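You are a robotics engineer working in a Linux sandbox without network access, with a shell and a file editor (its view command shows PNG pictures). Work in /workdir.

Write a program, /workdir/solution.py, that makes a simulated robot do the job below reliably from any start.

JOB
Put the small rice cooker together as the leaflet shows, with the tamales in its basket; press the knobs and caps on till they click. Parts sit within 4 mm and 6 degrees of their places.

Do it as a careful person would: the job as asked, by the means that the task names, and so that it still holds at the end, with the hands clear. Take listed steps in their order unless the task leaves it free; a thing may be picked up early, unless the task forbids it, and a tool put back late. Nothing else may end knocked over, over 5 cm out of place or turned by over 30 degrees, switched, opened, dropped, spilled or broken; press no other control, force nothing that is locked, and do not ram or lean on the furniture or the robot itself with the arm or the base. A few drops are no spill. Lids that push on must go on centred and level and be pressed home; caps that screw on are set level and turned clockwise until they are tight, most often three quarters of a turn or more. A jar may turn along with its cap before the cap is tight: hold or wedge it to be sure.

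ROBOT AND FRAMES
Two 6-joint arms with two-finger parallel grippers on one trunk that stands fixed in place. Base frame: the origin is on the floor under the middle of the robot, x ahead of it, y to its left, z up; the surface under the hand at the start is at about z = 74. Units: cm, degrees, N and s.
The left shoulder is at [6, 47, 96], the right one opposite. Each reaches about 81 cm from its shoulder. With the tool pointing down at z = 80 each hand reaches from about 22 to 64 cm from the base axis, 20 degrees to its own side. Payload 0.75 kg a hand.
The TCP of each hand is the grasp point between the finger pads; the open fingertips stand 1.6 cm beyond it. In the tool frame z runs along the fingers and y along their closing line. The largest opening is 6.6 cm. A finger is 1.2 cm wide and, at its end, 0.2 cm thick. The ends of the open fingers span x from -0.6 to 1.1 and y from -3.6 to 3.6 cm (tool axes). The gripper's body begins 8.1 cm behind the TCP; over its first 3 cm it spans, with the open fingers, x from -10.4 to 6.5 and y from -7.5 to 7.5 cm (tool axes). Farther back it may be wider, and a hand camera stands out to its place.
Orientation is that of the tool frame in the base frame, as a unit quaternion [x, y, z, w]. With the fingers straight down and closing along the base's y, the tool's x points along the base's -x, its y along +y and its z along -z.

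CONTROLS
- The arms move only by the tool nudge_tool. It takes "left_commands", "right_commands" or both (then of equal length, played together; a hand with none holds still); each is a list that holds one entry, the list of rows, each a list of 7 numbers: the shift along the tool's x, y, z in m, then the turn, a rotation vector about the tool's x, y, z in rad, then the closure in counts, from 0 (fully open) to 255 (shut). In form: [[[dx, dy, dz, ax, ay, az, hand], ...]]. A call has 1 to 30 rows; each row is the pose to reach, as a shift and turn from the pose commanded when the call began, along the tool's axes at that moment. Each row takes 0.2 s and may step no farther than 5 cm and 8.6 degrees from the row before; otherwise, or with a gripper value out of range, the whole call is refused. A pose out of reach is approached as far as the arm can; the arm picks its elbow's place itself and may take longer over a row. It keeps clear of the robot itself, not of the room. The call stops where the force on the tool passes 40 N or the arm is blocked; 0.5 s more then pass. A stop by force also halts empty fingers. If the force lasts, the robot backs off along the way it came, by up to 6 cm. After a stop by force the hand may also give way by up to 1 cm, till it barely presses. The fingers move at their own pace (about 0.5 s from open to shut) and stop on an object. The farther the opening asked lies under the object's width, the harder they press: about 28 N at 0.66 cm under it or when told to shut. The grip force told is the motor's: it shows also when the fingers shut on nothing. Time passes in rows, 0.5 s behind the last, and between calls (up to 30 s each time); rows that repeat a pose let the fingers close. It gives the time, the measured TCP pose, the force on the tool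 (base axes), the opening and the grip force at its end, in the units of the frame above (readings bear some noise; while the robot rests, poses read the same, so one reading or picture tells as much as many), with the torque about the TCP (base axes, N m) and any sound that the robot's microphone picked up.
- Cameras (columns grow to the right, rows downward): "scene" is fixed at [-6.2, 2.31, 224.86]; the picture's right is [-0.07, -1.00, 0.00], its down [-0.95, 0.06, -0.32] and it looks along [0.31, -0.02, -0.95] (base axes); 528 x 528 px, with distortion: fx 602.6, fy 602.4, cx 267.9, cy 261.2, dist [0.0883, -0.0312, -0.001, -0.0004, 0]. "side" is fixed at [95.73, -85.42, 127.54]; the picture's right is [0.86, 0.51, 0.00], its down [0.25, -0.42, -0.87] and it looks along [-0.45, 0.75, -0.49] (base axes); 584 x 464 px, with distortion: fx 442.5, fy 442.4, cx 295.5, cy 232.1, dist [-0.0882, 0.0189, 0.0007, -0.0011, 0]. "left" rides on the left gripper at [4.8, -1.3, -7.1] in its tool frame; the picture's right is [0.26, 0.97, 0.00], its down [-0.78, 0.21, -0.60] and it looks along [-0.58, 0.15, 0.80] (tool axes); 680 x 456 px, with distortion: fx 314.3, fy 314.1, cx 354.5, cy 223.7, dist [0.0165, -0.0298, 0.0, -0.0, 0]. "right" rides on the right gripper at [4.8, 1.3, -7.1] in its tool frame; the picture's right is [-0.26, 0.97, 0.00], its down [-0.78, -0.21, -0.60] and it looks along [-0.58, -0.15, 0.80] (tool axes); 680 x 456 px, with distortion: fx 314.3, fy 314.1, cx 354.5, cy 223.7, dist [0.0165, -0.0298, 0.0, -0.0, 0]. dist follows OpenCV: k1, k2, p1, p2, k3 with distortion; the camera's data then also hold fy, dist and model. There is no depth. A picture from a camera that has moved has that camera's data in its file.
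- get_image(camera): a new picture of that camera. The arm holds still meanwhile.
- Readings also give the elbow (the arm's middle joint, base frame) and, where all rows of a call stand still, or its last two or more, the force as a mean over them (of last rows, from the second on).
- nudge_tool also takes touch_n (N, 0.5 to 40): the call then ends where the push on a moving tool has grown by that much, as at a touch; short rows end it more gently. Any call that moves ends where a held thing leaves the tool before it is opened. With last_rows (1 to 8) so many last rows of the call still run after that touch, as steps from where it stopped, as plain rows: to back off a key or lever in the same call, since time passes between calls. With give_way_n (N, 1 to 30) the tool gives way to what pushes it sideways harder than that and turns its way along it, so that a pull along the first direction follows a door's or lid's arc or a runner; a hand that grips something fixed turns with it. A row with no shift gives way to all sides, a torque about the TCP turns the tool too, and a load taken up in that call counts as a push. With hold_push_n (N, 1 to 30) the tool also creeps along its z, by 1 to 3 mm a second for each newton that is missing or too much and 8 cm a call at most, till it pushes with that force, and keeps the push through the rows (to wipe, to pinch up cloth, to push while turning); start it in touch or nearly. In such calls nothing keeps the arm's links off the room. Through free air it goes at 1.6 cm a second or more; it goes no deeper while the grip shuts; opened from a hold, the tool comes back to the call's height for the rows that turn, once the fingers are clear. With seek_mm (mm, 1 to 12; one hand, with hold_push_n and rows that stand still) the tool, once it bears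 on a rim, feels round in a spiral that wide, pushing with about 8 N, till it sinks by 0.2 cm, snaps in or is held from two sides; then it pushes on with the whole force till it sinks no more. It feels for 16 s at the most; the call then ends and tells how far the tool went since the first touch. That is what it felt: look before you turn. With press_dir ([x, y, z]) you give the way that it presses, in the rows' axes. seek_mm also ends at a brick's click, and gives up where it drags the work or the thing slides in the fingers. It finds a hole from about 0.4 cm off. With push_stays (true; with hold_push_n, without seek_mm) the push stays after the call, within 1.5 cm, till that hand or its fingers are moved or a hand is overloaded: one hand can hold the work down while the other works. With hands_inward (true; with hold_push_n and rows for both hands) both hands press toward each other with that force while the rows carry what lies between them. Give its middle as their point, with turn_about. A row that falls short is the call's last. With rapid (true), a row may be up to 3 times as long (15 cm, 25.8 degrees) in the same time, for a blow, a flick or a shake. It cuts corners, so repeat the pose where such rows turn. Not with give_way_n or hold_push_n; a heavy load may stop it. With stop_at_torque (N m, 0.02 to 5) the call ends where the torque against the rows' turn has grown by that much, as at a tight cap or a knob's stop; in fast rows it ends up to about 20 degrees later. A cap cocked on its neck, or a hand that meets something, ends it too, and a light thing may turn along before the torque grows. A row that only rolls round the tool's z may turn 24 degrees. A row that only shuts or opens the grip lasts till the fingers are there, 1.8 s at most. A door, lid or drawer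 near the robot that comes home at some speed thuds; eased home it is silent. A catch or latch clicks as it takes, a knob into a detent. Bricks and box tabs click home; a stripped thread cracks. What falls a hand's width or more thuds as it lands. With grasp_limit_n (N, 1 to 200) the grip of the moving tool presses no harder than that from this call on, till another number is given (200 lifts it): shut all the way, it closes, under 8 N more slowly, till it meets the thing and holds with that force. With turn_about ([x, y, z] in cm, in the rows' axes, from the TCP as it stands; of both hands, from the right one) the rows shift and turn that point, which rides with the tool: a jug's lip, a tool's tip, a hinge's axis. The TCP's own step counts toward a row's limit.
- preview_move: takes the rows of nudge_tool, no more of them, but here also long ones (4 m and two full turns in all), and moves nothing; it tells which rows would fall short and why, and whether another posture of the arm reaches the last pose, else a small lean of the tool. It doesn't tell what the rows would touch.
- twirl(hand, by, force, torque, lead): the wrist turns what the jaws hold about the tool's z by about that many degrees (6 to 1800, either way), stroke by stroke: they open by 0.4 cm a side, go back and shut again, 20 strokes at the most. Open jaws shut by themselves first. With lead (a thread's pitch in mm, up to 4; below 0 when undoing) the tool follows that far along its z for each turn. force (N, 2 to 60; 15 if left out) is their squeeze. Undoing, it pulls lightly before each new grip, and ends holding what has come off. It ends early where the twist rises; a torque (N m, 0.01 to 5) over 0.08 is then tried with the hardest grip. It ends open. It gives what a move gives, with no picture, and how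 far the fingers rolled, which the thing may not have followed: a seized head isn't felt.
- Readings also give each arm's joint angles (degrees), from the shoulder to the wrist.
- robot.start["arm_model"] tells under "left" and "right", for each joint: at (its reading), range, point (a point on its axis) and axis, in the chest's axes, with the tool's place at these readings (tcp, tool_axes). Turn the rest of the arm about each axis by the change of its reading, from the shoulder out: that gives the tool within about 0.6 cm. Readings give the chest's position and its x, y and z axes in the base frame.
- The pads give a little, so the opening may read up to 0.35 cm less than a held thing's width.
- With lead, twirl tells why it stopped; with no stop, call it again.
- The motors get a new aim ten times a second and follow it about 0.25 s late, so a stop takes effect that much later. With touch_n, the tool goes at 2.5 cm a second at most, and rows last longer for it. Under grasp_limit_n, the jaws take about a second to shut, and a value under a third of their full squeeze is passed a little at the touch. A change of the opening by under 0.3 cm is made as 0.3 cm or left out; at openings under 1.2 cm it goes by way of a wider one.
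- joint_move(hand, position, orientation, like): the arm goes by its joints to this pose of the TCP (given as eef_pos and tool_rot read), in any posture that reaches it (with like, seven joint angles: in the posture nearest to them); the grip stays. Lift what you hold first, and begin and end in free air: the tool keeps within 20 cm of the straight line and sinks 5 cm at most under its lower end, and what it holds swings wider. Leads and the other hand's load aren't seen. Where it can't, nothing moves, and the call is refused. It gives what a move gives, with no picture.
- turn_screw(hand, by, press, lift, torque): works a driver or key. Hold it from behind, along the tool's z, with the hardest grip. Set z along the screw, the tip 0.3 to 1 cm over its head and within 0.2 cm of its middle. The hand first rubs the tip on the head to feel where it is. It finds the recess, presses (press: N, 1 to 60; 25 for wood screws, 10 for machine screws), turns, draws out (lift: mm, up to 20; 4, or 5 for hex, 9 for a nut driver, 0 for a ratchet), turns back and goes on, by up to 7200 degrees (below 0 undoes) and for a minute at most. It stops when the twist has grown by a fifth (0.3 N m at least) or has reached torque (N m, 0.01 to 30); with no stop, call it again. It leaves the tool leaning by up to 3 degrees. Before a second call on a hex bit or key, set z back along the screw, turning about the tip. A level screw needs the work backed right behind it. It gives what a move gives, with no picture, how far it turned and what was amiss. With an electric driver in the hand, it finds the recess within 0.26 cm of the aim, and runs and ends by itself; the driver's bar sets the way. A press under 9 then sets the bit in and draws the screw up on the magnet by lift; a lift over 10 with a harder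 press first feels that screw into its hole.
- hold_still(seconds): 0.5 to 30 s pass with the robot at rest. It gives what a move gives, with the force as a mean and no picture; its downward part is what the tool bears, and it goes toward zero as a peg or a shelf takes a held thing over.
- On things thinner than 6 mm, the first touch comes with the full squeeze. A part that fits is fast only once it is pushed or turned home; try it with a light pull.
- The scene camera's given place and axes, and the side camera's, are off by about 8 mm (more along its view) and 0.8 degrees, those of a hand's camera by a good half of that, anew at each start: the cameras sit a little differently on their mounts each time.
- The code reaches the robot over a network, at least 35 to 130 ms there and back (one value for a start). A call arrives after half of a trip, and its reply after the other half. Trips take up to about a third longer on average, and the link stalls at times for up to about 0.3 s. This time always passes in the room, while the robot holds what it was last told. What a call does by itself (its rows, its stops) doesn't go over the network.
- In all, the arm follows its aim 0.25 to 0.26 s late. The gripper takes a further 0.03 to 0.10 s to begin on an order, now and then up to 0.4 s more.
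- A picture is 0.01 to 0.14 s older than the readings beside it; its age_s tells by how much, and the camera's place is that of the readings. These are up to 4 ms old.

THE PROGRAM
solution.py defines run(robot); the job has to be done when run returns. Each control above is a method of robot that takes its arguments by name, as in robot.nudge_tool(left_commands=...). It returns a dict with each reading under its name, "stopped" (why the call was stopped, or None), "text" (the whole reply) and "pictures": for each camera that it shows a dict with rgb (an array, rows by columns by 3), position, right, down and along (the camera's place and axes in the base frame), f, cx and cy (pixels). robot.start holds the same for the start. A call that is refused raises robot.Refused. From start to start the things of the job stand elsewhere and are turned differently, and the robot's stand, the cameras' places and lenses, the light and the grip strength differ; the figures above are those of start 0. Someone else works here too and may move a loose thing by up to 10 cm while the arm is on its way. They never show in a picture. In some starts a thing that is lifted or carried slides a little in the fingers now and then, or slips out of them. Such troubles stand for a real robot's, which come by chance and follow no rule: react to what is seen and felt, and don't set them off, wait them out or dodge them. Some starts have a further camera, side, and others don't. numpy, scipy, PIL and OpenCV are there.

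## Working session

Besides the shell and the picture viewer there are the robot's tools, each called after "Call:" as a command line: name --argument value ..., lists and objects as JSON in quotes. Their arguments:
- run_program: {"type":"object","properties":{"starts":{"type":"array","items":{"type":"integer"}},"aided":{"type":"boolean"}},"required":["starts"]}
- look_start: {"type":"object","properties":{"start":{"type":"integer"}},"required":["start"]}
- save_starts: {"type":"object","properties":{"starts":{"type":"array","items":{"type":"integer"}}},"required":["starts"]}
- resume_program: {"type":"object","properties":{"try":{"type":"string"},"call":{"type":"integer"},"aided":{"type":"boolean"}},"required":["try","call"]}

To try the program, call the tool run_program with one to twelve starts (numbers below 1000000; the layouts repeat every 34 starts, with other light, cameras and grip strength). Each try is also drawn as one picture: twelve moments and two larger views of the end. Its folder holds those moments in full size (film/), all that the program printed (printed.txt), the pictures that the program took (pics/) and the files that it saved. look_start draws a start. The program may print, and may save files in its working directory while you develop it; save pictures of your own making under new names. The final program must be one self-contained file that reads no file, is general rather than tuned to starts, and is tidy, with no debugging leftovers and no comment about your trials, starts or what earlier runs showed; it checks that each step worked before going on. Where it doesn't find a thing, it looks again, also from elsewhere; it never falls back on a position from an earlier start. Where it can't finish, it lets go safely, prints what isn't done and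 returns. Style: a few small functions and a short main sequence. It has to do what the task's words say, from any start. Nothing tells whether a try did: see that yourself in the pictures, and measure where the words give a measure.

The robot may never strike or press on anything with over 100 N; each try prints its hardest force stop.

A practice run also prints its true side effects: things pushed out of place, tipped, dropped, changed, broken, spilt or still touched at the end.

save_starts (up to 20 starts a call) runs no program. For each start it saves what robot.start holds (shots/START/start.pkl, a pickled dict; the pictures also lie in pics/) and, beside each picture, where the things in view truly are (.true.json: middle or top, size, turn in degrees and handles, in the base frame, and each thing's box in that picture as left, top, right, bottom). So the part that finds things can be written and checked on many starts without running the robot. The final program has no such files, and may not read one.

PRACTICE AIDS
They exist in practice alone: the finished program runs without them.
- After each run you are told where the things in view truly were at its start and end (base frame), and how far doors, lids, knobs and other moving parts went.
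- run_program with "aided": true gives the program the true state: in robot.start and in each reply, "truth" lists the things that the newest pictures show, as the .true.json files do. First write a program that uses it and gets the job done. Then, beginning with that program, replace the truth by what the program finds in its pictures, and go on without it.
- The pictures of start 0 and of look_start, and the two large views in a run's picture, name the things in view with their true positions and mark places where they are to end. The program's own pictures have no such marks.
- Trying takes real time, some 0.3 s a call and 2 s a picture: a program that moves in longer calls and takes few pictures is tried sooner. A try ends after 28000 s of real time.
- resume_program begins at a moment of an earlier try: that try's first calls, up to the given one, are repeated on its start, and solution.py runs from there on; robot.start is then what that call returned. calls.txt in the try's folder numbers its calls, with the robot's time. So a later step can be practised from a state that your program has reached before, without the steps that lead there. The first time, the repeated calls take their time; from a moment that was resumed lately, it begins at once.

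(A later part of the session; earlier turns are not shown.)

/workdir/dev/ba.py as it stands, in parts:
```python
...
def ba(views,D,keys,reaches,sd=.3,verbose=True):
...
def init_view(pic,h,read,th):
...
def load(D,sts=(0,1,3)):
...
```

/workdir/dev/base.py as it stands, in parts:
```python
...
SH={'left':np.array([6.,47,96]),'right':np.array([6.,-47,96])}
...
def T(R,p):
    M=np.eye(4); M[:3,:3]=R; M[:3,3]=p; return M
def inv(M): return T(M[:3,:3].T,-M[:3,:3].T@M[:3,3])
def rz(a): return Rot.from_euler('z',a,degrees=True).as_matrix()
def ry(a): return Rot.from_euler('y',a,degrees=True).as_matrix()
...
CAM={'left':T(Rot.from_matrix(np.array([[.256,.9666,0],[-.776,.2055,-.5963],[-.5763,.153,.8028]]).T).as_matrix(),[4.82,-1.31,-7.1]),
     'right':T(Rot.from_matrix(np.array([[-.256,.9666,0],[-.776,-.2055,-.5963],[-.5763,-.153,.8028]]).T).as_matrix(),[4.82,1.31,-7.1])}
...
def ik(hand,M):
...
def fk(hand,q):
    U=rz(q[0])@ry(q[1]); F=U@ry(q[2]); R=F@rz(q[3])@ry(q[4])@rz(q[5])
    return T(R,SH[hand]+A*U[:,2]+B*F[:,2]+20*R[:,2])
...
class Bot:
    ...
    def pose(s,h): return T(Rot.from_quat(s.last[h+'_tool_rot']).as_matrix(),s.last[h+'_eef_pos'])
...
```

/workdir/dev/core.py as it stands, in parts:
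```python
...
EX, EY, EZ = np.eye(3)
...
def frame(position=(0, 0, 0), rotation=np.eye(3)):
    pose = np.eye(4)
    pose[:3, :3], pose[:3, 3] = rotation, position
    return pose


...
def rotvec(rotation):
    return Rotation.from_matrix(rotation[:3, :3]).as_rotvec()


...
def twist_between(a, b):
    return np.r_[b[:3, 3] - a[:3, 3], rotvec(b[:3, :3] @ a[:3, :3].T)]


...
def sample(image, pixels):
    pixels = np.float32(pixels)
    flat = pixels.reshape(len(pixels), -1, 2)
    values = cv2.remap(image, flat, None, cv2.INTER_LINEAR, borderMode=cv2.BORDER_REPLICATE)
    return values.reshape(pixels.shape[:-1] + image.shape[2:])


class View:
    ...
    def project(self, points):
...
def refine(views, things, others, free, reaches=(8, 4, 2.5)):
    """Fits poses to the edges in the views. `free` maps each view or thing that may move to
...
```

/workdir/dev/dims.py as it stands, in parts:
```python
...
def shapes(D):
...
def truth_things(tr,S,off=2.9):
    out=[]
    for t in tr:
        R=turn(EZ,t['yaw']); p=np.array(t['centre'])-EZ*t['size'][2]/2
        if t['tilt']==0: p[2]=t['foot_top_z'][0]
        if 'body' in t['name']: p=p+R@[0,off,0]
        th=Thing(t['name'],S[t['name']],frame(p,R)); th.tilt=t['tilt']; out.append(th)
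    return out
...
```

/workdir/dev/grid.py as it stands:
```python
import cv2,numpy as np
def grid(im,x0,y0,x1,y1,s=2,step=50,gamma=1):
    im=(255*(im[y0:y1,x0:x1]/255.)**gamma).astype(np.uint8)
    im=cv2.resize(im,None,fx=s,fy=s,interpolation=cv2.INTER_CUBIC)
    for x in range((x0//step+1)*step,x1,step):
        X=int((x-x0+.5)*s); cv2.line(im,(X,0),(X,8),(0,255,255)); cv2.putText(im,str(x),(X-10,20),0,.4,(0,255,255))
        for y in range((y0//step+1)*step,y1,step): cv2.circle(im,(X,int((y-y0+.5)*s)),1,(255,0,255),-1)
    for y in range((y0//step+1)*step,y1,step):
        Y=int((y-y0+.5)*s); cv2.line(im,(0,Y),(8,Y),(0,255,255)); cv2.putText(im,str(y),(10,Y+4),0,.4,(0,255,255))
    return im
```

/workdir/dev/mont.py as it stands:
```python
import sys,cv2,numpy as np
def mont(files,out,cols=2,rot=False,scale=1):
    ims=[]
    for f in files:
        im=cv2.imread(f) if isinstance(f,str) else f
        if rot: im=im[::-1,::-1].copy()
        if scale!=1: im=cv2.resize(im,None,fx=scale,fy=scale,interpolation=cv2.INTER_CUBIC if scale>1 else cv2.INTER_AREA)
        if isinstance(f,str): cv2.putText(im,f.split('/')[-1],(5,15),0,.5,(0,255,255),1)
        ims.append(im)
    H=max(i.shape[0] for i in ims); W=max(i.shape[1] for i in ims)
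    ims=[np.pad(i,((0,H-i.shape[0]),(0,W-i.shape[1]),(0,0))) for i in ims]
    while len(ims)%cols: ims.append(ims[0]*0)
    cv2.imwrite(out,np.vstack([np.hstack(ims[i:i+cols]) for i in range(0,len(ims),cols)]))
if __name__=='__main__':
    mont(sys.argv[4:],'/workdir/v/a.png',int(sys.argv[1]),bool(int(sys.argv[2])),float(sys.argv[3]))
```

View /workdir/v/a.png

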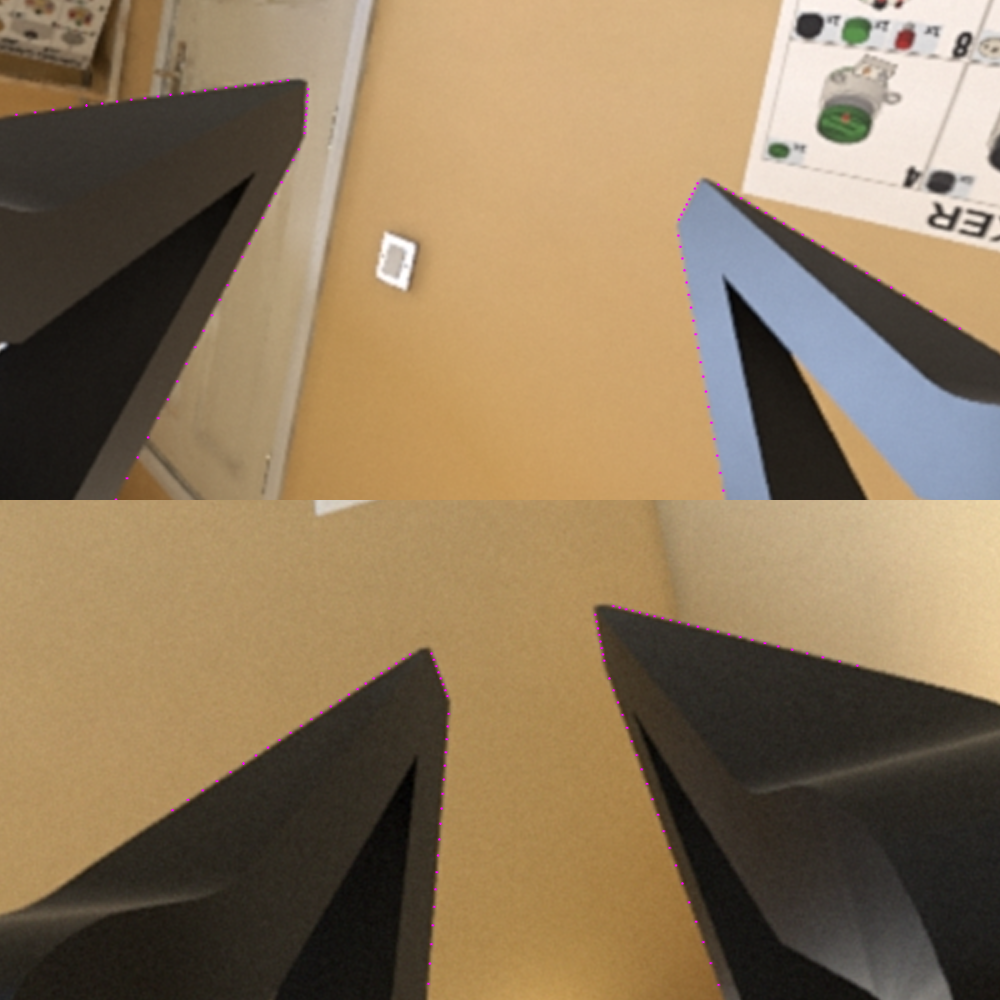

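```bash
cd /workdir/dev
cat > an4.py <<'E'
from ba import *
import base
np.set_printoptions(precision=2,suppress=True,linewidth=200)
D=json.load(open('D2.2.json')); D['bOff']=2.7
views=load(D,(0,1,3))
D=ba(views,D,[],(4,3,3,2,2),sd=.1)
J=pickle.load(open('mounts.pkl','rb'))
out=[]
for v in views:
    if v.h=='scene' or v.tag=='close': continue
    Ht=refine([v],v.things,v.things,{v:v.prior},(2,)); sd=np.degrees(np.sqrt(np.diag(np.linalg.inv(Ht))[3:].max()))
    tt=v.pose@inv(CAM[v.h])@J[(v.st,v.h)]
    q=base.ik(v.h,v.tp)[0]; qt=base.ik(v.h,tt)[0]
    out.append((v.st,v.h,v.tag,v.tp,tt,sd,v.rd))
    d=inv(v.tp)@tt
    if v.st<2: print(v.st,v.h[0],v.tag[0],q.round(0),qt-q if qt is not None else None,'| tool',d[:3,3],np.degrees(rotvec(d)).round(1),round(sd,2))
pickle.dump(out,open('hid.pkl','wb'))
E
python3 an4.py
```

```text
4 0.654; 3 0.626; 3 0.628; 2 0.573; 2 0.573; 

0 l c [-35.  29.  81. -27.  46.  52.] [-1.13 -0.19  0.23  2.17 -0.74 -2.06] | tool [-0.11 -0.41  0.2 ] [-0.9  0.8  0.4] 0.09
0 l c [-27.  50.  43.  -0.  87.   7.] [-1.34  0.1  -0.33  2.82 -0.21 -2.75] | tool [-0.23 -0.25 -0.1 ] [-2.8 -0.2 -1.3] 0.23
0 l c [-40.  47.  52. -13.  67.  40.] [-1.03 -0.22  0.22  2.26 -0.73 -2.3 ] | tool [-0.21 -0.19  0.09] [-1.7  0.8 -0.4] 0.11
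0 l c [-18.  -4. 107.   0.  77. -16.] [-1.22 -0.28  0.13  2.72 -0.57 -2.54] | tool [-0.23  0.29 -0.09] [-2.3 -1.5 -0.7] 0.18
0 l c [-34.  20.  91. -28.  44.  50.] [-1.11 -0.2   0.12  2.28 -0.6  -2.12] | tool [-0.07 -0.35  0.13] [-0.9  0.7  0.5] 0.08
0 l c [-29.  47.  37.   0.  96. -17.] [-0.84  1.02 -1.94  2.31  0.75 -2.16] | tool [-0.37 -0.08 -0.09] [-2.1 -0.9 -1.6] 0.21
0 l c [-29.  45.  44.   0.  91. -11.] [-0.92  0.83 -1.57  2.4   0.56 -2.2 ] | tool [-0.37 -0.07 -0.1 ] [-2.3 -0.7 -1.4] 0.19
0 l c [  5. -13. 125. -14.  59.  60.] [-1.51 -0.44  0.2   3.06 -0.61 -2.89] | tool [0.28 0.12 0.01] [-1.7  1.8  0.2] 0.11
0 l c [-32.  19.  79.   5.  67. -17.] [-0.82  0.22 -0.66  2.22 -0.   -1.91] | tool [-0.4  -0.03 -0.2 ] [-1.6 -1.1 -0.3] 0.15
0 l c [-51.  30.  82.   8.  38. -14.] [-1.11 -0.04 -0.32  2.32 -0.39 -2.4 ] | tool [-0.41 -0.61 -0.22] [-0.6 -1.1  0.4] 0.08
0 l c [-25.   6. 108.  -6.  37.  11.] [-1.15 -0.05 -0.1   2.49 -0.49 -2.24] | tool [-0.24 -0.27 -0.03] [-1.  -0.4  0.8] 0.12
0 l c [-52.  22.  96.  15.  27. -22.] [-1.09 -0.06 -0.28  2.24 -0.43 -2.29] | tool [-0.42 -0.7  -0.2 ] [-0.1 -1.1  0.5] 0.08
0 l c [-50.  49.  46.   5.  70. -15.] [-1.07 -0.05 -0.32  2.4  -0.37 -2.57] | tool [-0.29 -0.38 -0.3 ] [-1.6 -1.4 -0.7] 0.09
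0 l c [-61.  33.  71.  21.  59. -48.] [-0.92 -0.19 -0.18  2.28 -0.59 -2.34] | tool [-0.41 -0.46 -0.48] [-0.2 -2.2 -0.4] 0.09
0 l h [-47.  35.  70.   2.  37.  -3.] [-1.13 -0.22  0.06  2.62 -0.64 -2.65] | tool [-0.33 -0.63 -0.19] [-0.8 -0.9  0.3] 0.13
0 l h [-44.  34.  72.   8.  43.   3.] [-1.18 -0.16 -0.12  2.67 -0.34 -2.73] | tool [-0.47 -0.47 -0.27] [-1.2 -0.8  0.2] 0.12
0 l h [-47.  35.  69.   2.  37.  -2.] [-1.17 -0.24  0.11  2.71 -0.68 -2.78] | tool [-0.32 -0.65 -0.2 ] [-0.8 -0.9  0.3] 0.14
0 l h [-50.  38.  66.  -4.  31.  -9.] [-1.07 -0.11 -0.13  2.57 -0.54 -2.57] | tool [-0.19 -0.75 -0.1 ] [-0.4 -0.8  0.4] 0.23
0 l h [-47.  37.  68.   1.  37.  -2.] [-1.2  -0.27  0.14  2.77 -0.67 -2.85] | tool [-0.3  -0.69 -0.2 ] [-0.9 -0.9  0.3] 0.11
0 r c [30. 46. 48. -7. 79. 38.] [-1.6  -0.07 -0.01  3.52  0.84 -0.38] | tool [ 0.09 -0.46  0.06] [-2.   2.7  1.9] 0.27
0 r c [ 44.  32.  71.   6.  56. -15.] [-1.76  0.27 -0.64  3.64  1.95 -0.44] | tool [ 0.3  -0.43 -0.2 ] [-2.8  0.6  3.1] 0.08
0 r c [ -44.  -20.  137.   37.   69. -108.] [-1.33  1.89 -0.64  4.91  1.15 -1.07] | tool [-1.18 -0.72 -0.1 ] [ 0.2 -4.8  2.4] 0.08
0 r c [ 33. -46. 144. -13.  55.  27.] [-1.91  1.54 -0.43  3.26  0.28 -0.37] | tool [0.37 0.29 0.24] [-1.   2.5  3. ] 0.13
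0 r c [ -1. -21. 120.   9.  72. -43.] [-2.89  1.21 -0.47  4.71  1.08 -2.13] | tool [-0.43  0.23  0.03] [-3.7 -1.9  2.3] 0.11
0 r c [24. 50. 36.  1. 91. -9.] [-2.1   1.88 -3.43  4.36  3.23 -0.91] | tool [ 0.08 -0.48 -0.09] [-4.5  0.8  0.9] 0.21
0 r c [ 37.  24.  93.  29.  34. -46.] [-1.92  0.13 -0.44  3.67  1.92 -0.4 ] | tool [ 0.09 -0.68 -0.4 ] [-1.6 -0.6  4.1] 0.08
0 r c [24. 33. 66.  1. 68. -2.] [-2.15  0.46 -0.66  4.45  1.42 -1.12] | tool [ 0.17 -0.44  0.  ] [-3.7  0.9  2.6] 0.19
0 r c [  2.  -6. 120.  10.  60. -54.] [-2.4   1.04 -0.69  4.54  1.39 -1.68] | tool [-0.34  0.06 -0.04] [-3.2 -2.3  3. ] 0.09
0 r c [ 22.  36.  65.   3.  66. -12.] [-2.09  0.14 -0.06  4.49  0.94 -1.13] | tool [ 0.29 -0.39 -0.04] [-3.7 -0.   2.7] 0.2
0 r c [ 58.  41.  54. -15.  70.  45.] [-1.86  0.36 -0.61  3.62  1.78 -0.8 ] | tool [ 0.11 -0.86  0.4 ] [-0.7  3.5  2.2] 0.08
0 r c [47. 30. 86.  2. 33. -4.] [-1.96  0.25 -0.54  4.03  1.9  -0.88] | tool [ 0.35 -0.95 -0.02] [-1.4  1.4  4.1] 0.07
0 r c [ 55.  30.  81. -16.  44.  31.] [-1.96  0.25 -0.47  3.89  1.79 -0.91] | tool [ 0.34 -1.09  0.29] [-0.6  2.7  3.6] 0.09
0 r c [ 14.  -5. 116.   1.  64.  -9.] [-1.99  0.75 -0.55  3.92  1.17 -0.87] | tool [0.01 0.3  0.05] [-3.5  0.7  2.8] 0.17
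0 r h [47. 35. 70. -2. 37.  3.] [-1.71 -0.11  0.16  3.67  1.18 -0.55] | tool [ 0.45 -0.98 -0.04] [-1.1  1.3  3.7] 0.19
0 r h [50. 34. 71.  4. 43.  9.] [-1.88  0.28 -0.69  3.84  2.1  -0.62] | tool [ 0.1  -0.9  -0.11] [-1.5  1.7  3.7] 0.09
0 r h [47. 35. 69. -1. 37.  3.] [-1.88  0.17 -0.2   4.1   1.35 -1.04] | tool [ 0.39 -1.05  0.07] [-1.3  1.4  3.7] 0.19
0 r h [44. 38. 66. -8. 31. -3.] [-1.91  0.58 -0.86  4.59  1.62 -1.44] | tool [ 0.62 -1.15  0.32] [-1.2  1.5  3.8] 0.24
0 r h [47. 37. 68. -2. 37.  2.] [-1.77 -0.07  0.05  3.79  1.36 -0.58] | tool [ 0.46 -1.03 -0.04] [-1.2  1.4  3.8] 0.19
1 l c [-22.  24.  78.  -7.  64.  26.] [-0.13  0.76 -1.4   0.28  1.7   2.78] | tool [-0.1  -0.02 -0.04] [0.3 1.  3.1] 0.14
1 l c [ -0.  17. 104. -46.  49.  87.] [-0.08  0.39 -0.86  0.19  1.29  2.74] | tool [-0.27 -0.1   0.  ] [ 1.  -0.1  3.2] 0.1
1 l c [-57.  38.  61.  11.  63. -30.] [ 0.13  0.76 -1.26  0.22  1.62  3.15] | tool [-0.05  0.23  0.12] [-0.8  0.9  3. ] 0.09
1 l c [-10. -12. 124.  -9.  56.  33.] [ 0.11  0.71 -0.8  -0.07  1.11  3.16] | tool [-0.05  0.02 -0.04] [0.6 0.8 3. ] 0.1
1 l c [-18.  25.  73. -10.  71.  38.] [-0.19  0.95 -1.84  0.36  2.01  2.69] | tool [-0.18  0.01 -0.11] [0.5 1.1 3.1] 0.15
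1 l c [ -3. -24. 133. -15.  53.  39.] [-0.07  0.77 -0.66 -0.05  0.83  3.04] | tool [-0.08 -0.05  0.01] [0.7 0.7 3.1] 0.1
1 l c [ -9.  25.  90. -32.  52.  72.] [-0.13  0.46 -1.13  0.41  1.51  2.52] | tool [-0.21 -0.08 -0.05] [0.9 0.4 3.2] 0.09
1 l c [-15.  20.  92. -20.  50.  45.] [-0.11  0.72 -1.41  0.45  1.75  2.63] | tool [-0.17 -0.02 -0.  ] [0.7 0.9 3.2] 0.13
1 l c [ -2. -24. 129. -14.  59.  42.] [-0.02  0.68 -0.65 -0.11  0.91  3.08] | tool [-0.08 -0.06 -0.03] [0.7 0.6 3. ] 0.1
1 l c [-26.  48.  37.  -0.  96.  31.] [-0.05  1.18 -2.63  0.38  2.54  2.9 ] | tool [ 0.09  0.05 -0.29] [0.3 1.1 2.9] 0.12
1 l c [-40.  21.  94. -25.  35.  40.] [-0.01  0.44 -0.86  0.66  1.38  2.54] | tool [ 0.02 -0.04  0.07] [0.5 0.9 3.2] 0.07
1 l c [-13. -12. 116.  -4.  69.  25.] [ 0.18  0.69 -0.82 -0.04  1.14  3.18] | tool [-0.02  0.06 -0.1 ] [0.5 0.9 3. ] 0.12
1 l c [-66. -16. 131.  34.  63. -94.] [ 0.54  0.47 -0.59  0.31  1.07  3.48] | tool [-0.39  0.2   0.  ] [-1.2 -0.3  3.1] 0.12
1 l c [-35.  36.  58. -20.  72.  56.] [-0.04  0.49 -0.89  0.3   1.25  2.84] | tool [ 0.07 -0.05  0.02] [0.6 0.7 3.1] 0.09
1 l h [-46.  36.  69.   1.  37.  -2.] [-0.07  0.38 -0.64  0.68  1.2   2.58] | tool [0.16 0.08 0.11] [-0.4  0.9  3.2] 0.21
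1 l h [-44.  34.  71.   7.  43.   4.] [-0.04  0.58 -1.12  0.43  1.7   2.83] | tool [0.08 0.1  0.09] [-0.2  1.2  3.1] 0.18
1 l h [-46.  35.  70.   1.  37.  -2.] [-0.15  0.29 -0.48  0.87  1.07  2.39] | tool [0.18 0.05 0.09] [-0.5  0.9  3.2] 0.21
1 l h [-50.  38.  67.  -4.  31.  -8.] [-1.36  1.84  0.54  3.97 -3.42  0.19] | tool [ 0.77 -0.56  1.62] [-0.9 -1.1  4.6] 0.25
1 l h [-47.  37.  68.   1.  37.  -3.] [ 0.14  1.14 -1.1   1.09  0.79 -1.31] | tool [0.14 0.38 0.6 ] [-0.8  0.8 -0.6] 0.37
1 r c [55. 21. 81. -9. 56. 22.] [-0.38  0.47 -0.71  0.44  1.31  2.88] | tool [ 0.07 -0.25  0.1 ] [0.3 1.1 3.5] 0.09
1 r c [ 41.  24.  87. -24.  58.  66.] [-0.39  0.31 -0.24  0.21  0.68  3.12] | tool [-0.07 -0.31  0.22] [0.8 0.5 3.6] 0.16
1 r c [  6. -18. 123.   5.  65. -22.] [0.01 0.26 0.03 0.48 0.28 3.29] | tool [0.06 0.18 0.12] [-0.6  0.4  3.5] 0.13
1 r c [ 26. -11. 115.  -6.  72.  47.] [-0.22  0.63 -0.45  0.33  0.74  3.16] | tool [ 0.03 -0.01  0.06] [0.5 0.9 3.5] 0.18
1 r c [ 31.  14. 103. -14.  39.  28.] [-0.3   0.3  -0.18  0.14  0.55  3.39] | tool [ 0.11 -0.25  0.17] [0.4 0.6 3.7] 0.15
1 r c [53. 21. 87. -8. 46. 17.] [-0.43  0.48 -0.71  0.54  1.34  2.84] | tool [ 0.1  -0.28  0.12] [0.2 1.2 3.6] 0.08
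1 r c [ 34.  24.  85. -15.  57.  46.] [-0.36  0.04  0.13  0.27  0.33  3.08] | tool [ 0.07 -0.31  0.14] [0.3 0.5 3.5] 0.18
1 r c [ 19.  -9. 116.  -3.  68.  24.] [-0.85  0.    0.09  0.82  0.4   2.3 ] | tool [ 0.15 -0.18  0.06] [-0.4  0.8  3.4] 0.21
1 r c [47. 31. 77.  1. 48. -2.] [-0.36  0.43 -0.7   0.42  1.35  3.07] | tool [ 0.16 -0.21  0.08] [-0.2  1.1  3.7] 0.08
1 r c [ 29. -12. 115.  -9.  71.  52.] [-0.18  0.71 -0.41  0.23  0.68  3.26] | tool [ 0.02 -0.02  0.12] [0.7 0.8 3.5] 0.17
1 r c [ 58.  28.  71. -13.  62.  36.] [-0.4   0.5  -0.68  0.41  1.23  2.81] | tool [ 0.03 -0.3   0.17] [0.5 1.  3.4] 0.09
1 r c [ 59.  23.  96. -30.  33.  48.] [-0.47  0.33 -0.53  0.74  1.22  2.58] | tool [ 0.06 -0.47  0.17] [0.9 0.9 3.6] 0.07
1 r c [ 43.  22.  85.   9.  48. -19.] [-0.38  0.37 -0.61  0.43  1.31  3.08] | tool [ 0.16 -0.13  0.02] [-0.5  0.9  3.7] 0.08
1 r c [ 34.  36.  56.  16.  77. -54.] [-0.39  0.5  -0.82  0.58  1.32  2.99] | tool [ 0.15 -0.01 -0.06] [-1.   0.1  3.4] 0.1
1 r h [46. 35. 69. -1. 37.  2.] [-0.37  0.31 -0.46  0.5   1.07  2.92] | tool [ 0.22 -0.28  0.12] [-0.   0.9  3.6] 0.17
1 r h [50. 34. 72.  4. 43.  9.] [-0.37  0.36 -0.61  0.34  1.31  3.05] | tool [ 0.13 -0.3   0.07] [0.1 1.  3.6] 0.1
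1 r h [47. 35. 69. -1. 38.  3.] [-0.39  0.29 -0.4   0.56  1.03  2.85] | tool [ 0.23 -0.29  0.12] [-0.   0.9  3.6] 0.16
1 r h [44. 38. 66. -7. 31. -3.] [-0.44  0.29 -0.48  1.12  1.12  2.51] | tool [ 0.3  -0.26  0.13] [-0.3  1.   3.8] 0.24
1 r h [47. 37. 69. -2. 37.  3.] [-0.63 -1.38 -0.31  0.13  3.7   3.45] | tool [ 0.2  -0.67 -1.25] [0.5 2.  4.1] 0.25
```

```bash
cd /workdir/dev; cat > an5.py <<'E'
from core import *
import pickle,base
np.set_printoptions(precision=2,suppress=True,linewidth=200)
out=pickle.load(open('hid.pkl','rb'))
def jac(h,M):
    q=base.ik(h,M)[0]; S=base.SH[h]
    U=base.rz(q[0])@base.ry(q[1]); F=U@base.ry(q[2]); W=F@base.rz(q[3])
    E=S+base.A*U[:,2]; C=E+base.B*F[:,2]; p=M[:3,3]
    ax=[(EZ,S),(U[:,1],S),(U[:,1],E),(F[:,2],C),(W[:,1],C),(M[:3,2],C)]
    Jq=np.array([np.r_[np.cross(a,p-o),a] for a,o in ax]).T*np.pi/180
    cols=[Jq,np.eye(6)[:,:3]]
    cols.append(np.array([np.r_[np.cross(a,p-S),a] for a in (EX,EY)]).T*np.pi/180)
    cols.append(np.vstack([M[:3,:3],np.zeros((3,3))]))
    # gravity sag
    masses=[((S+E)/2,.8),((E+C)/2,.7),(C+8*M[:3,2],1.)]
    sag=[]
    for j,k in ((1,0),(2,1),(4,2),(3,2)):
        a,o=ax[j]; tau=sum(np.cross(c-o,-EZ*m)@a for c,m in masses[k:])/10
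        sag.append(Jq[:,j]*tau)
    cols.append(np.array(sag).T)
    cols.append(np.array([np.r_[U[:,2],0,0,0],np.r_[F[:,2],0,0,0]]).T)
    cols.append(np.vstack([np.zeros((3,2)),M[:3,:2]])*np.pi/180)
    return np.hstack(cols)
for name,sd in (('joints',[3]*6+[1e-4]*16),('+base t',[3]*6+[1]*3+[1e-4]*13),('+sag',[3]*6+[1]*3+[1e-4]*5+[.3]*4+[1e-4]*4),('all',[3]*6+[1]*3+[.3]*2+[.1]*3+[.3]*4+[.1]*2+[.3]*2)):
  print(name)
  for st in (0,1,3):
    for h in ('left','right'):
        L=[o for o in out if o[0]==st and o[1]==h and o[2]=='cal']
        A=np.array([jac(h,o[3]) for o in L]); y=np.array([twist_between(o[3],o[4]) for o in L])
        w=np.ones((len(L),1))*[20,20,20,400,400,400]; w0=w.copy()
        for it in range(6):
            a=(A*w[...,None]).reshape(-1,A.shape[2]); x=np.linalg.solve(a.T@a+np.diag(1/np.array(sd)**2),a.T@(y*w).ravel())
            r=y-A@x; w=w0/np.sqrt(1+np.mean((r*w0)**2,1,keepdims=True)/2)
        print(st,h[0],'res mm',np.median(np.linalg.norm(r[:,:3],axis=1)).round(3)*10,'deg',np.degrees(np.median(np.linalg.norm(r[:,3:],axis=1))).round(2),x[np.array(sd)>1e-3])
E
python3 an5.py
```

```text
joints
0 l res mm 0.97 deg 0.27 [-1.14 -0.13 -0.09  2.56 -0.52 -2.49]
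0 r res mm 1.87 deg 0.45 [-1.92  0.26 -0.47  4.02  1.5  -0.88]
1 l res mm 1.45 deg 0.18 [ 0.02  0.5  -0.88  0.11  1.32  2.99]
1 r res mm 0.59 deg 0.23 [-0.39  0.33 -0.4   0.45  0.94  2.94]
3 l res mm 4.32 deg 0.62 [ 1.59  0.92 -1.62 -2.55  2.76 -1.4 ]
3 r res mm 9.9 deg 3.47 [-1.3  -0.85  0.88  3.86 -1.27  1.51]
+base t
0 l res mm 0.96 deg 0.27 [-1.15 -0.23 -0.07  2.57 -0.43 -2.51  0.03 -0.02 -0.07]
0 r res mm 1.07 deg 0.45 [-1.37 -0.1   0.    3.96  1.45 -0.33  0.48 -0.24 -0.03]
1 l res mm 0.7000000000000001 deg 0.19 [-0.11  0.03 -0.17  0.13  1.14  2.9   0.35 -0.05  0.08]
1 r res mm 0.5800000000000001 deg 0.2 [-0.24 -0.08  0.02  0.39  1.    3.11  0.24  0.09 -0.06]
3 l res mm 0.53 deg 0.16 [ 0.57 -0.1   0.38 -2.19  2.14 -2.74  1.03  0.21  0.21]
3 r res mm 8.27 deg 3.44 [-1.42 -0.19 -0.62  4.07 -0.66  1.12 -0.58 -0.25 -0.39]
+sag
0 l res mm 0.8799999999999999 deg 0.25 [-1.24 -0.62  1.37  2.6  -0.35 -2.61  0.13 -0.01 -0.12  0.04 -0.32 -0.19  0.12]
0 r res mm 0.9299999999999999 deg 0.41 [-1.43  0.27  0.38  3.99  1.38 -0.42  0.4  -0.25  0.   -0.03 -0.13  0.22 -0.51]
1 l res mm 0.6900000000000001 deg 0.19 [-0.11  0.06 -0.52  0.14  1.13  2.9   0.34 -0.05  0.1  -0.    0.09 -0.15 -0.06]
1 r res mm 0.56 deg 0.18 [-0.25 -0.16  0.36  0.4   0.94  3.1   0.24  0.1  -0.08  0.01 -0.08  0.33 -0.22]
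3 l res mm 0.45999999999999996 deg 0.12 [ 0.57 -0.09  1.15 -2.22  2.19 -2.72  1.02  0.23  0.2   0.01 -0.21 -0.04 -0.04]
3 r res mm 7.76 deg 3.51 [-1.42  0.63 -1.58  4.07 -0.91  1.22 -0.7  -0.32 -0.23 -0.07  0.21  0.05 -0.2 ]
all
0 l res mm 0.54 deg 0.15 [-1.08 -1.18  0.11  2.76 -0.27 -2.42  0.01  0.01 -0.17  0.01  0.65 -0.03 -0.1  -0.    0.05 -0.03 -0.05  0.05  0.06  0.07 -0.09 -0.03]
0 r res mm 0.9199999999999999 deg 0.23 [-1.39  0.58  0.23  3.93  1.38 -0.37  0.45 -0.27  0.2   0.42 -0.52 -0.01  0.05  0.05 -0.   -0.03  0.21 -0.02 -0.09  0.1   0.1  -0.13]
1 l res mm 0.53 deg 0.12 [-0.09  0.32 -0.31  0.01  1.17  2.92  0.29  0.04  0.04  0.01 -0.41 -0.04 -0.03  0.01 -0.    0.05 -0.1   0.06  0.03  0.08  0.02  0.03]
1 r res mm 0.48 deg 0.16 [-0.34 -0.24  0.4   0.49  0.86  3.    0.21  0.08  0.07 -0.03 -0.09 -0.04  0.05  0.01  0.02 -0.03  0.19 -0.03 -0.05  0.11 -0.02 -0.09]
3 l res mm 0.42999999999999994 deg 0.12 [ 0.59  0.    0.38 -2.14  2.22 -2.74  0.96  0.19  0.09 -0.08 -0.12 -0.04  0.02 -0.04  0.   -0.01  0.02 -0.01  0.04  0.03  0.1   0.03]
3 r res mm 7.890000000000001 deg 3.54 [-1.4   0.64 -0.9   3.99 -1.1   1.28 -0.53 -0.29  0.02  0.21 -0.    0.06  0.01  0.   -0.06  0.1   0.03 -0.01 -0.09 -0.04  0.06 -0.19]
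```

```bash
cd /workdir/dev
cat > an6.py <<'E'
from core import *
import pickle,base
np.set_printoptions(precision=3,suppress=True,linewidth=200)
def jac(h,q):
    S=base.SH[h]; M=base.fk(h,q)
    U=base.rz(q[0])@base.ry(q[1]); F=U@base.ry(q[2]); W=F@base.rz(q[3])
    E=S+base.A*U[:,2]; C=E+base.B*F[:,2]; p=M[:3,3]
    ax=[(EZ,S),(U[:,1],S),(U[:,1],E),(F[:,2],C),(W[:,1],C),(M[:3,2],C)]
    lev=[[np.cross(c-o,-EZ)@a for c in (E,C,C+10*M[:3,2])] for a,o in ax]
    return np.array([np.r_[np.cross(a,p-o)/100,a] for a,o in ax]).T,np.array(lev)
for st in (0,1,3):
  log,mv=pickle.load(open(f'../runs/006_start{st}/log.pkl','rb'))
  for h in base.SH:
    R=[];prev=None;qp=None
    for name,cmd,o in mv:
        if prev is not None and np.allclose(prev,cmd[h]): continue
        prev=cmd[h]
        M=frame(o[h+'_eef_pos'],Rotation.from_quat(o[h+'_tool_rot']).as_matrix())
        qc=base.ik(h,cmd[h])[0]; qm=base.ik(h,M)[0]
        if abs(qc[3])>150: break
        J,lev=jac(h,qm); tau=J.T@np.r_[o[h+'_contact_force'],o[h+'_torque']]
        if qp is not None: R.append((qm-qc,tau,lev,qm-qp))
        qp=qm
    off,tau,lev,dq=(np.array(x) for x in zip(*R))
    s=''
    for j in range(6):
        A=np.c_[tau[:,j],lev[:,j,{1:1,2:1}.get(j,2)]/10,np.ones(len(off))]
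        c=np.linalg.lstsq(A,off[:,j],rcond=None)[0]
        m=np.abs(dq[:,j])>.3; sg=np.sign(dq[m,j]); L=A[m,1]
        B=np.c_[np.ones(m.sum()),L,-sg,-sg*np.abs(L)]; d=np.linalg.lstsq(B,off[m,j],rcond=None)[0]
        if st<3 or j in(1,2): print(st,h[0],j,'deg/Nm,sag',c,'rms',np.std(A@c-off[:,j]).round(2),'| off0,sag,fr0,frL',d,'rms',np.std(B@d-off[m,j]).round(2))
E
python3 an6.py; cat > an7.py <<'E'
from ba import *
from grid import grid
D=json.load(open('D2.2.json')); D['bOff']=2.7; S=shapes(D)
ims=[]
for st in (0,1,3):
    log,mv=pickle.load(open(f'../runs/006_start{st}/log.pkl','rb'))
    th=truth_things(log[0]['truth'],S,2.7); v=init_view(log[0]['pic'],'scene',None,th)
    y,x=np.meshgrid(np.arange(85,-85,-.3),np.arange(110,-10,-.3))
    im=sample(v.rgb,v.project(np.dstack([x,y,74+0*x])))[:,:,::-1].copy()
    for X in range(0,110,10):
        for Y in range(-80,90,10): cv2.circle(im,(int((85-Y)/.3),int((110-X)/.3)),2 if X==50 or Y==0 else 1,(255,0,255),-1)
    ims.append(im)
mont(ims,'../v/a.png',3)
E
python3 an7.py
```

```text
0 l 0 deg/Nm,sag [ 0.254  0.    -0.018] rms 0.14 | off0,sag,fr0,frL [-0.004  0.     0.146  0.   ] rms 0.07
0 l 1 deg/Nm,sag [-0.258  0.298 -0.183] rms 0.86 | off0,sag,fr0,frL [-0.693  0.433 -0.064  0.227] rms 0.29
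0 l 2 deg/Nm,sag [0.125 0.147 0.016] rms 0.2 | off0,sag,fr0,frL [ 0.596 -0.037  0.604 -0.121] rms 0.22
0 l 3 deg/Nm,sag [0.467 0.898 0.001] rms 0.25 | off0,sag,fr0,frL [ 0.003  0.282  0.211 -0.13 ] rms 0.18
0 l 4 deg/Nm,sag [ 0.143  0.302 -0.052] rms 0.26 | off0,sag,fr0,frL [-0.068  0.315  0.01   0.49 ] rms 0.23
0 l 5 deg/Nm,sag [ 0.544 -0.     0.025] rms 0.25 | off0,sag,fr0,frL [ 0.05  -0.     0.086  0.   ] rms 0.2
0 r 0 deg/Nm,sag [0.255 0.    0.012] rms 0.15 | off0,sag,fr0,frL [-0.005  0.     0.112  0.   ] rms 0.13
0 r 1 deg/Nm,sag [-0.389  0.313 -0.085] rms 0.9 | off0,sag,fr0,frL [-0.621  0.452 -0.465  0.358] rms 0.33
0 r 2 deg/Nm,sag [ 0.205 -0.261  1.048] rms 0.19 | off0,sag,fr0,frL [-1.481  0.654 -0.279  0.24 ] rms 0.24
0 r 3 deg/Nm,sag [ 0.389  0.792 -0.078] rms 0.31 | off0,sag,fr0,frL [-0.089 -0.102  0.173  0.258] rms 0.26
0 r 4 deg/Nm,sag [ 0.015  0.413 -0.074] rms 0.24 | off0,sag,fr0,frL [ 0.003  0.267  0.164 -0.035] rms 0.2
0 r 5 deg/Nm,sag [ 1.915 -0.     0.045] rms 0.37 | off0,sag,fr0,frL [0.044 0.    0.194 0.   ] rms 0.33
1 l 0 deg/Nm,sag [0.301 0.    0.026] rms 0.2 | off0,sag,fr0,frL [0.029 0.    0.135 0.   ] rms 0.19
1 l 1 deg/Nm,sag [0.25  0.138 0.377] rms 0.92 | off0,sag,fr0,frL [-0.812  0.459  0.008  0.248] rms 0.32
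1 l 2 deg/Nm,sag [ 0.18   0.29  -0.403] rms 0.25 | off0,sag,fr0,frL [-1.313  0.635  1.045 -0.249] rms 0.24
1 l 3 deg/Nm,sag [ 0.435  0.803 -0.011] rms 0.3 | off0,sag,fr0,frL [0.014 0.174 0.119 0.399] rms 0.27
1 l 4 deg/Nm,sag [ 0.032  0.556 -0.132] rms 0.24 | off0,sag,fr0,frL [-0.161  0.592  0.142 -0.052] rms 0.22
1 l 5 deg/Nm,sag [2.7   0.    0.044] rms 0.37 | off0,sag,fr0,frL [ 0.061 -0.     0.115  0.   ] rms 0.38
1 r 0 deg/Nm,sag [ 0.097  0.    -0.027] rms 0.15 | off0,sag,fr0,frL [-0.039  0.     0.066  0.   ] rms 0.13
1 r 1 deg/Nm,sag [0.108 0.165 0.318] rms 0.88 | off0,sag,fr0,frL [-0.004  0.25   0.375  0.101] rms 0.48
1 r 2 deg/Nm,sag [ 0.163 -0.859  2.833] rms 0.26 | off0,sag,fr0,frL [ 2.766 -0.816  0.309 -0.   ] rms 0.29
1 r 3 deg/Nm,sag [ 0.742  0.232 -0.004] rms 0.28 | off0,sag,fr0,frL [-0.016 -0.035  0.207 -0.424] rms 0.24
1 r 4 deg/Nm,sag [ 0.135  0.354 -0.052] rms 0.32 | off0,sag,fr0,frL [ 0.057  0.121  0.234 -0.002] rms 0.25
1 r 5 deg/Nm,sag [ 3.019  0.    -0.049] rms 0.31 | off0,sag,fr0,frL [-0.085  0.     0.232  0.   ] rms 0.27
3 l 1 deg/Nm,sag [-0.032  0.152  0.517] rms 1.11 | off0,sag,fr0,frL [-0.906  0.479 -0.423  0.349] rms 0.51
3 l 2 deg/Nm,sag [ 0.195 -0.127  0.847] rms 0.25 | off0,sag,fr0,frL [-0.012  0.2   -2.407  0.988] rms 0.35
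3 r 1 deg/Nm,sag [-0.641  0.199  0.402] rms 0.73 | off0,sag,fr0,frL [-0.38   0.357  0.254  0.175] rms 0.23
3 r 2 deg/Nm,sag [0.154 0.134 0.004] rms 0.32 | off0,sag,fr0,frL [ 0.822 -0.129  2.333 -0.646] rms 0.3
```

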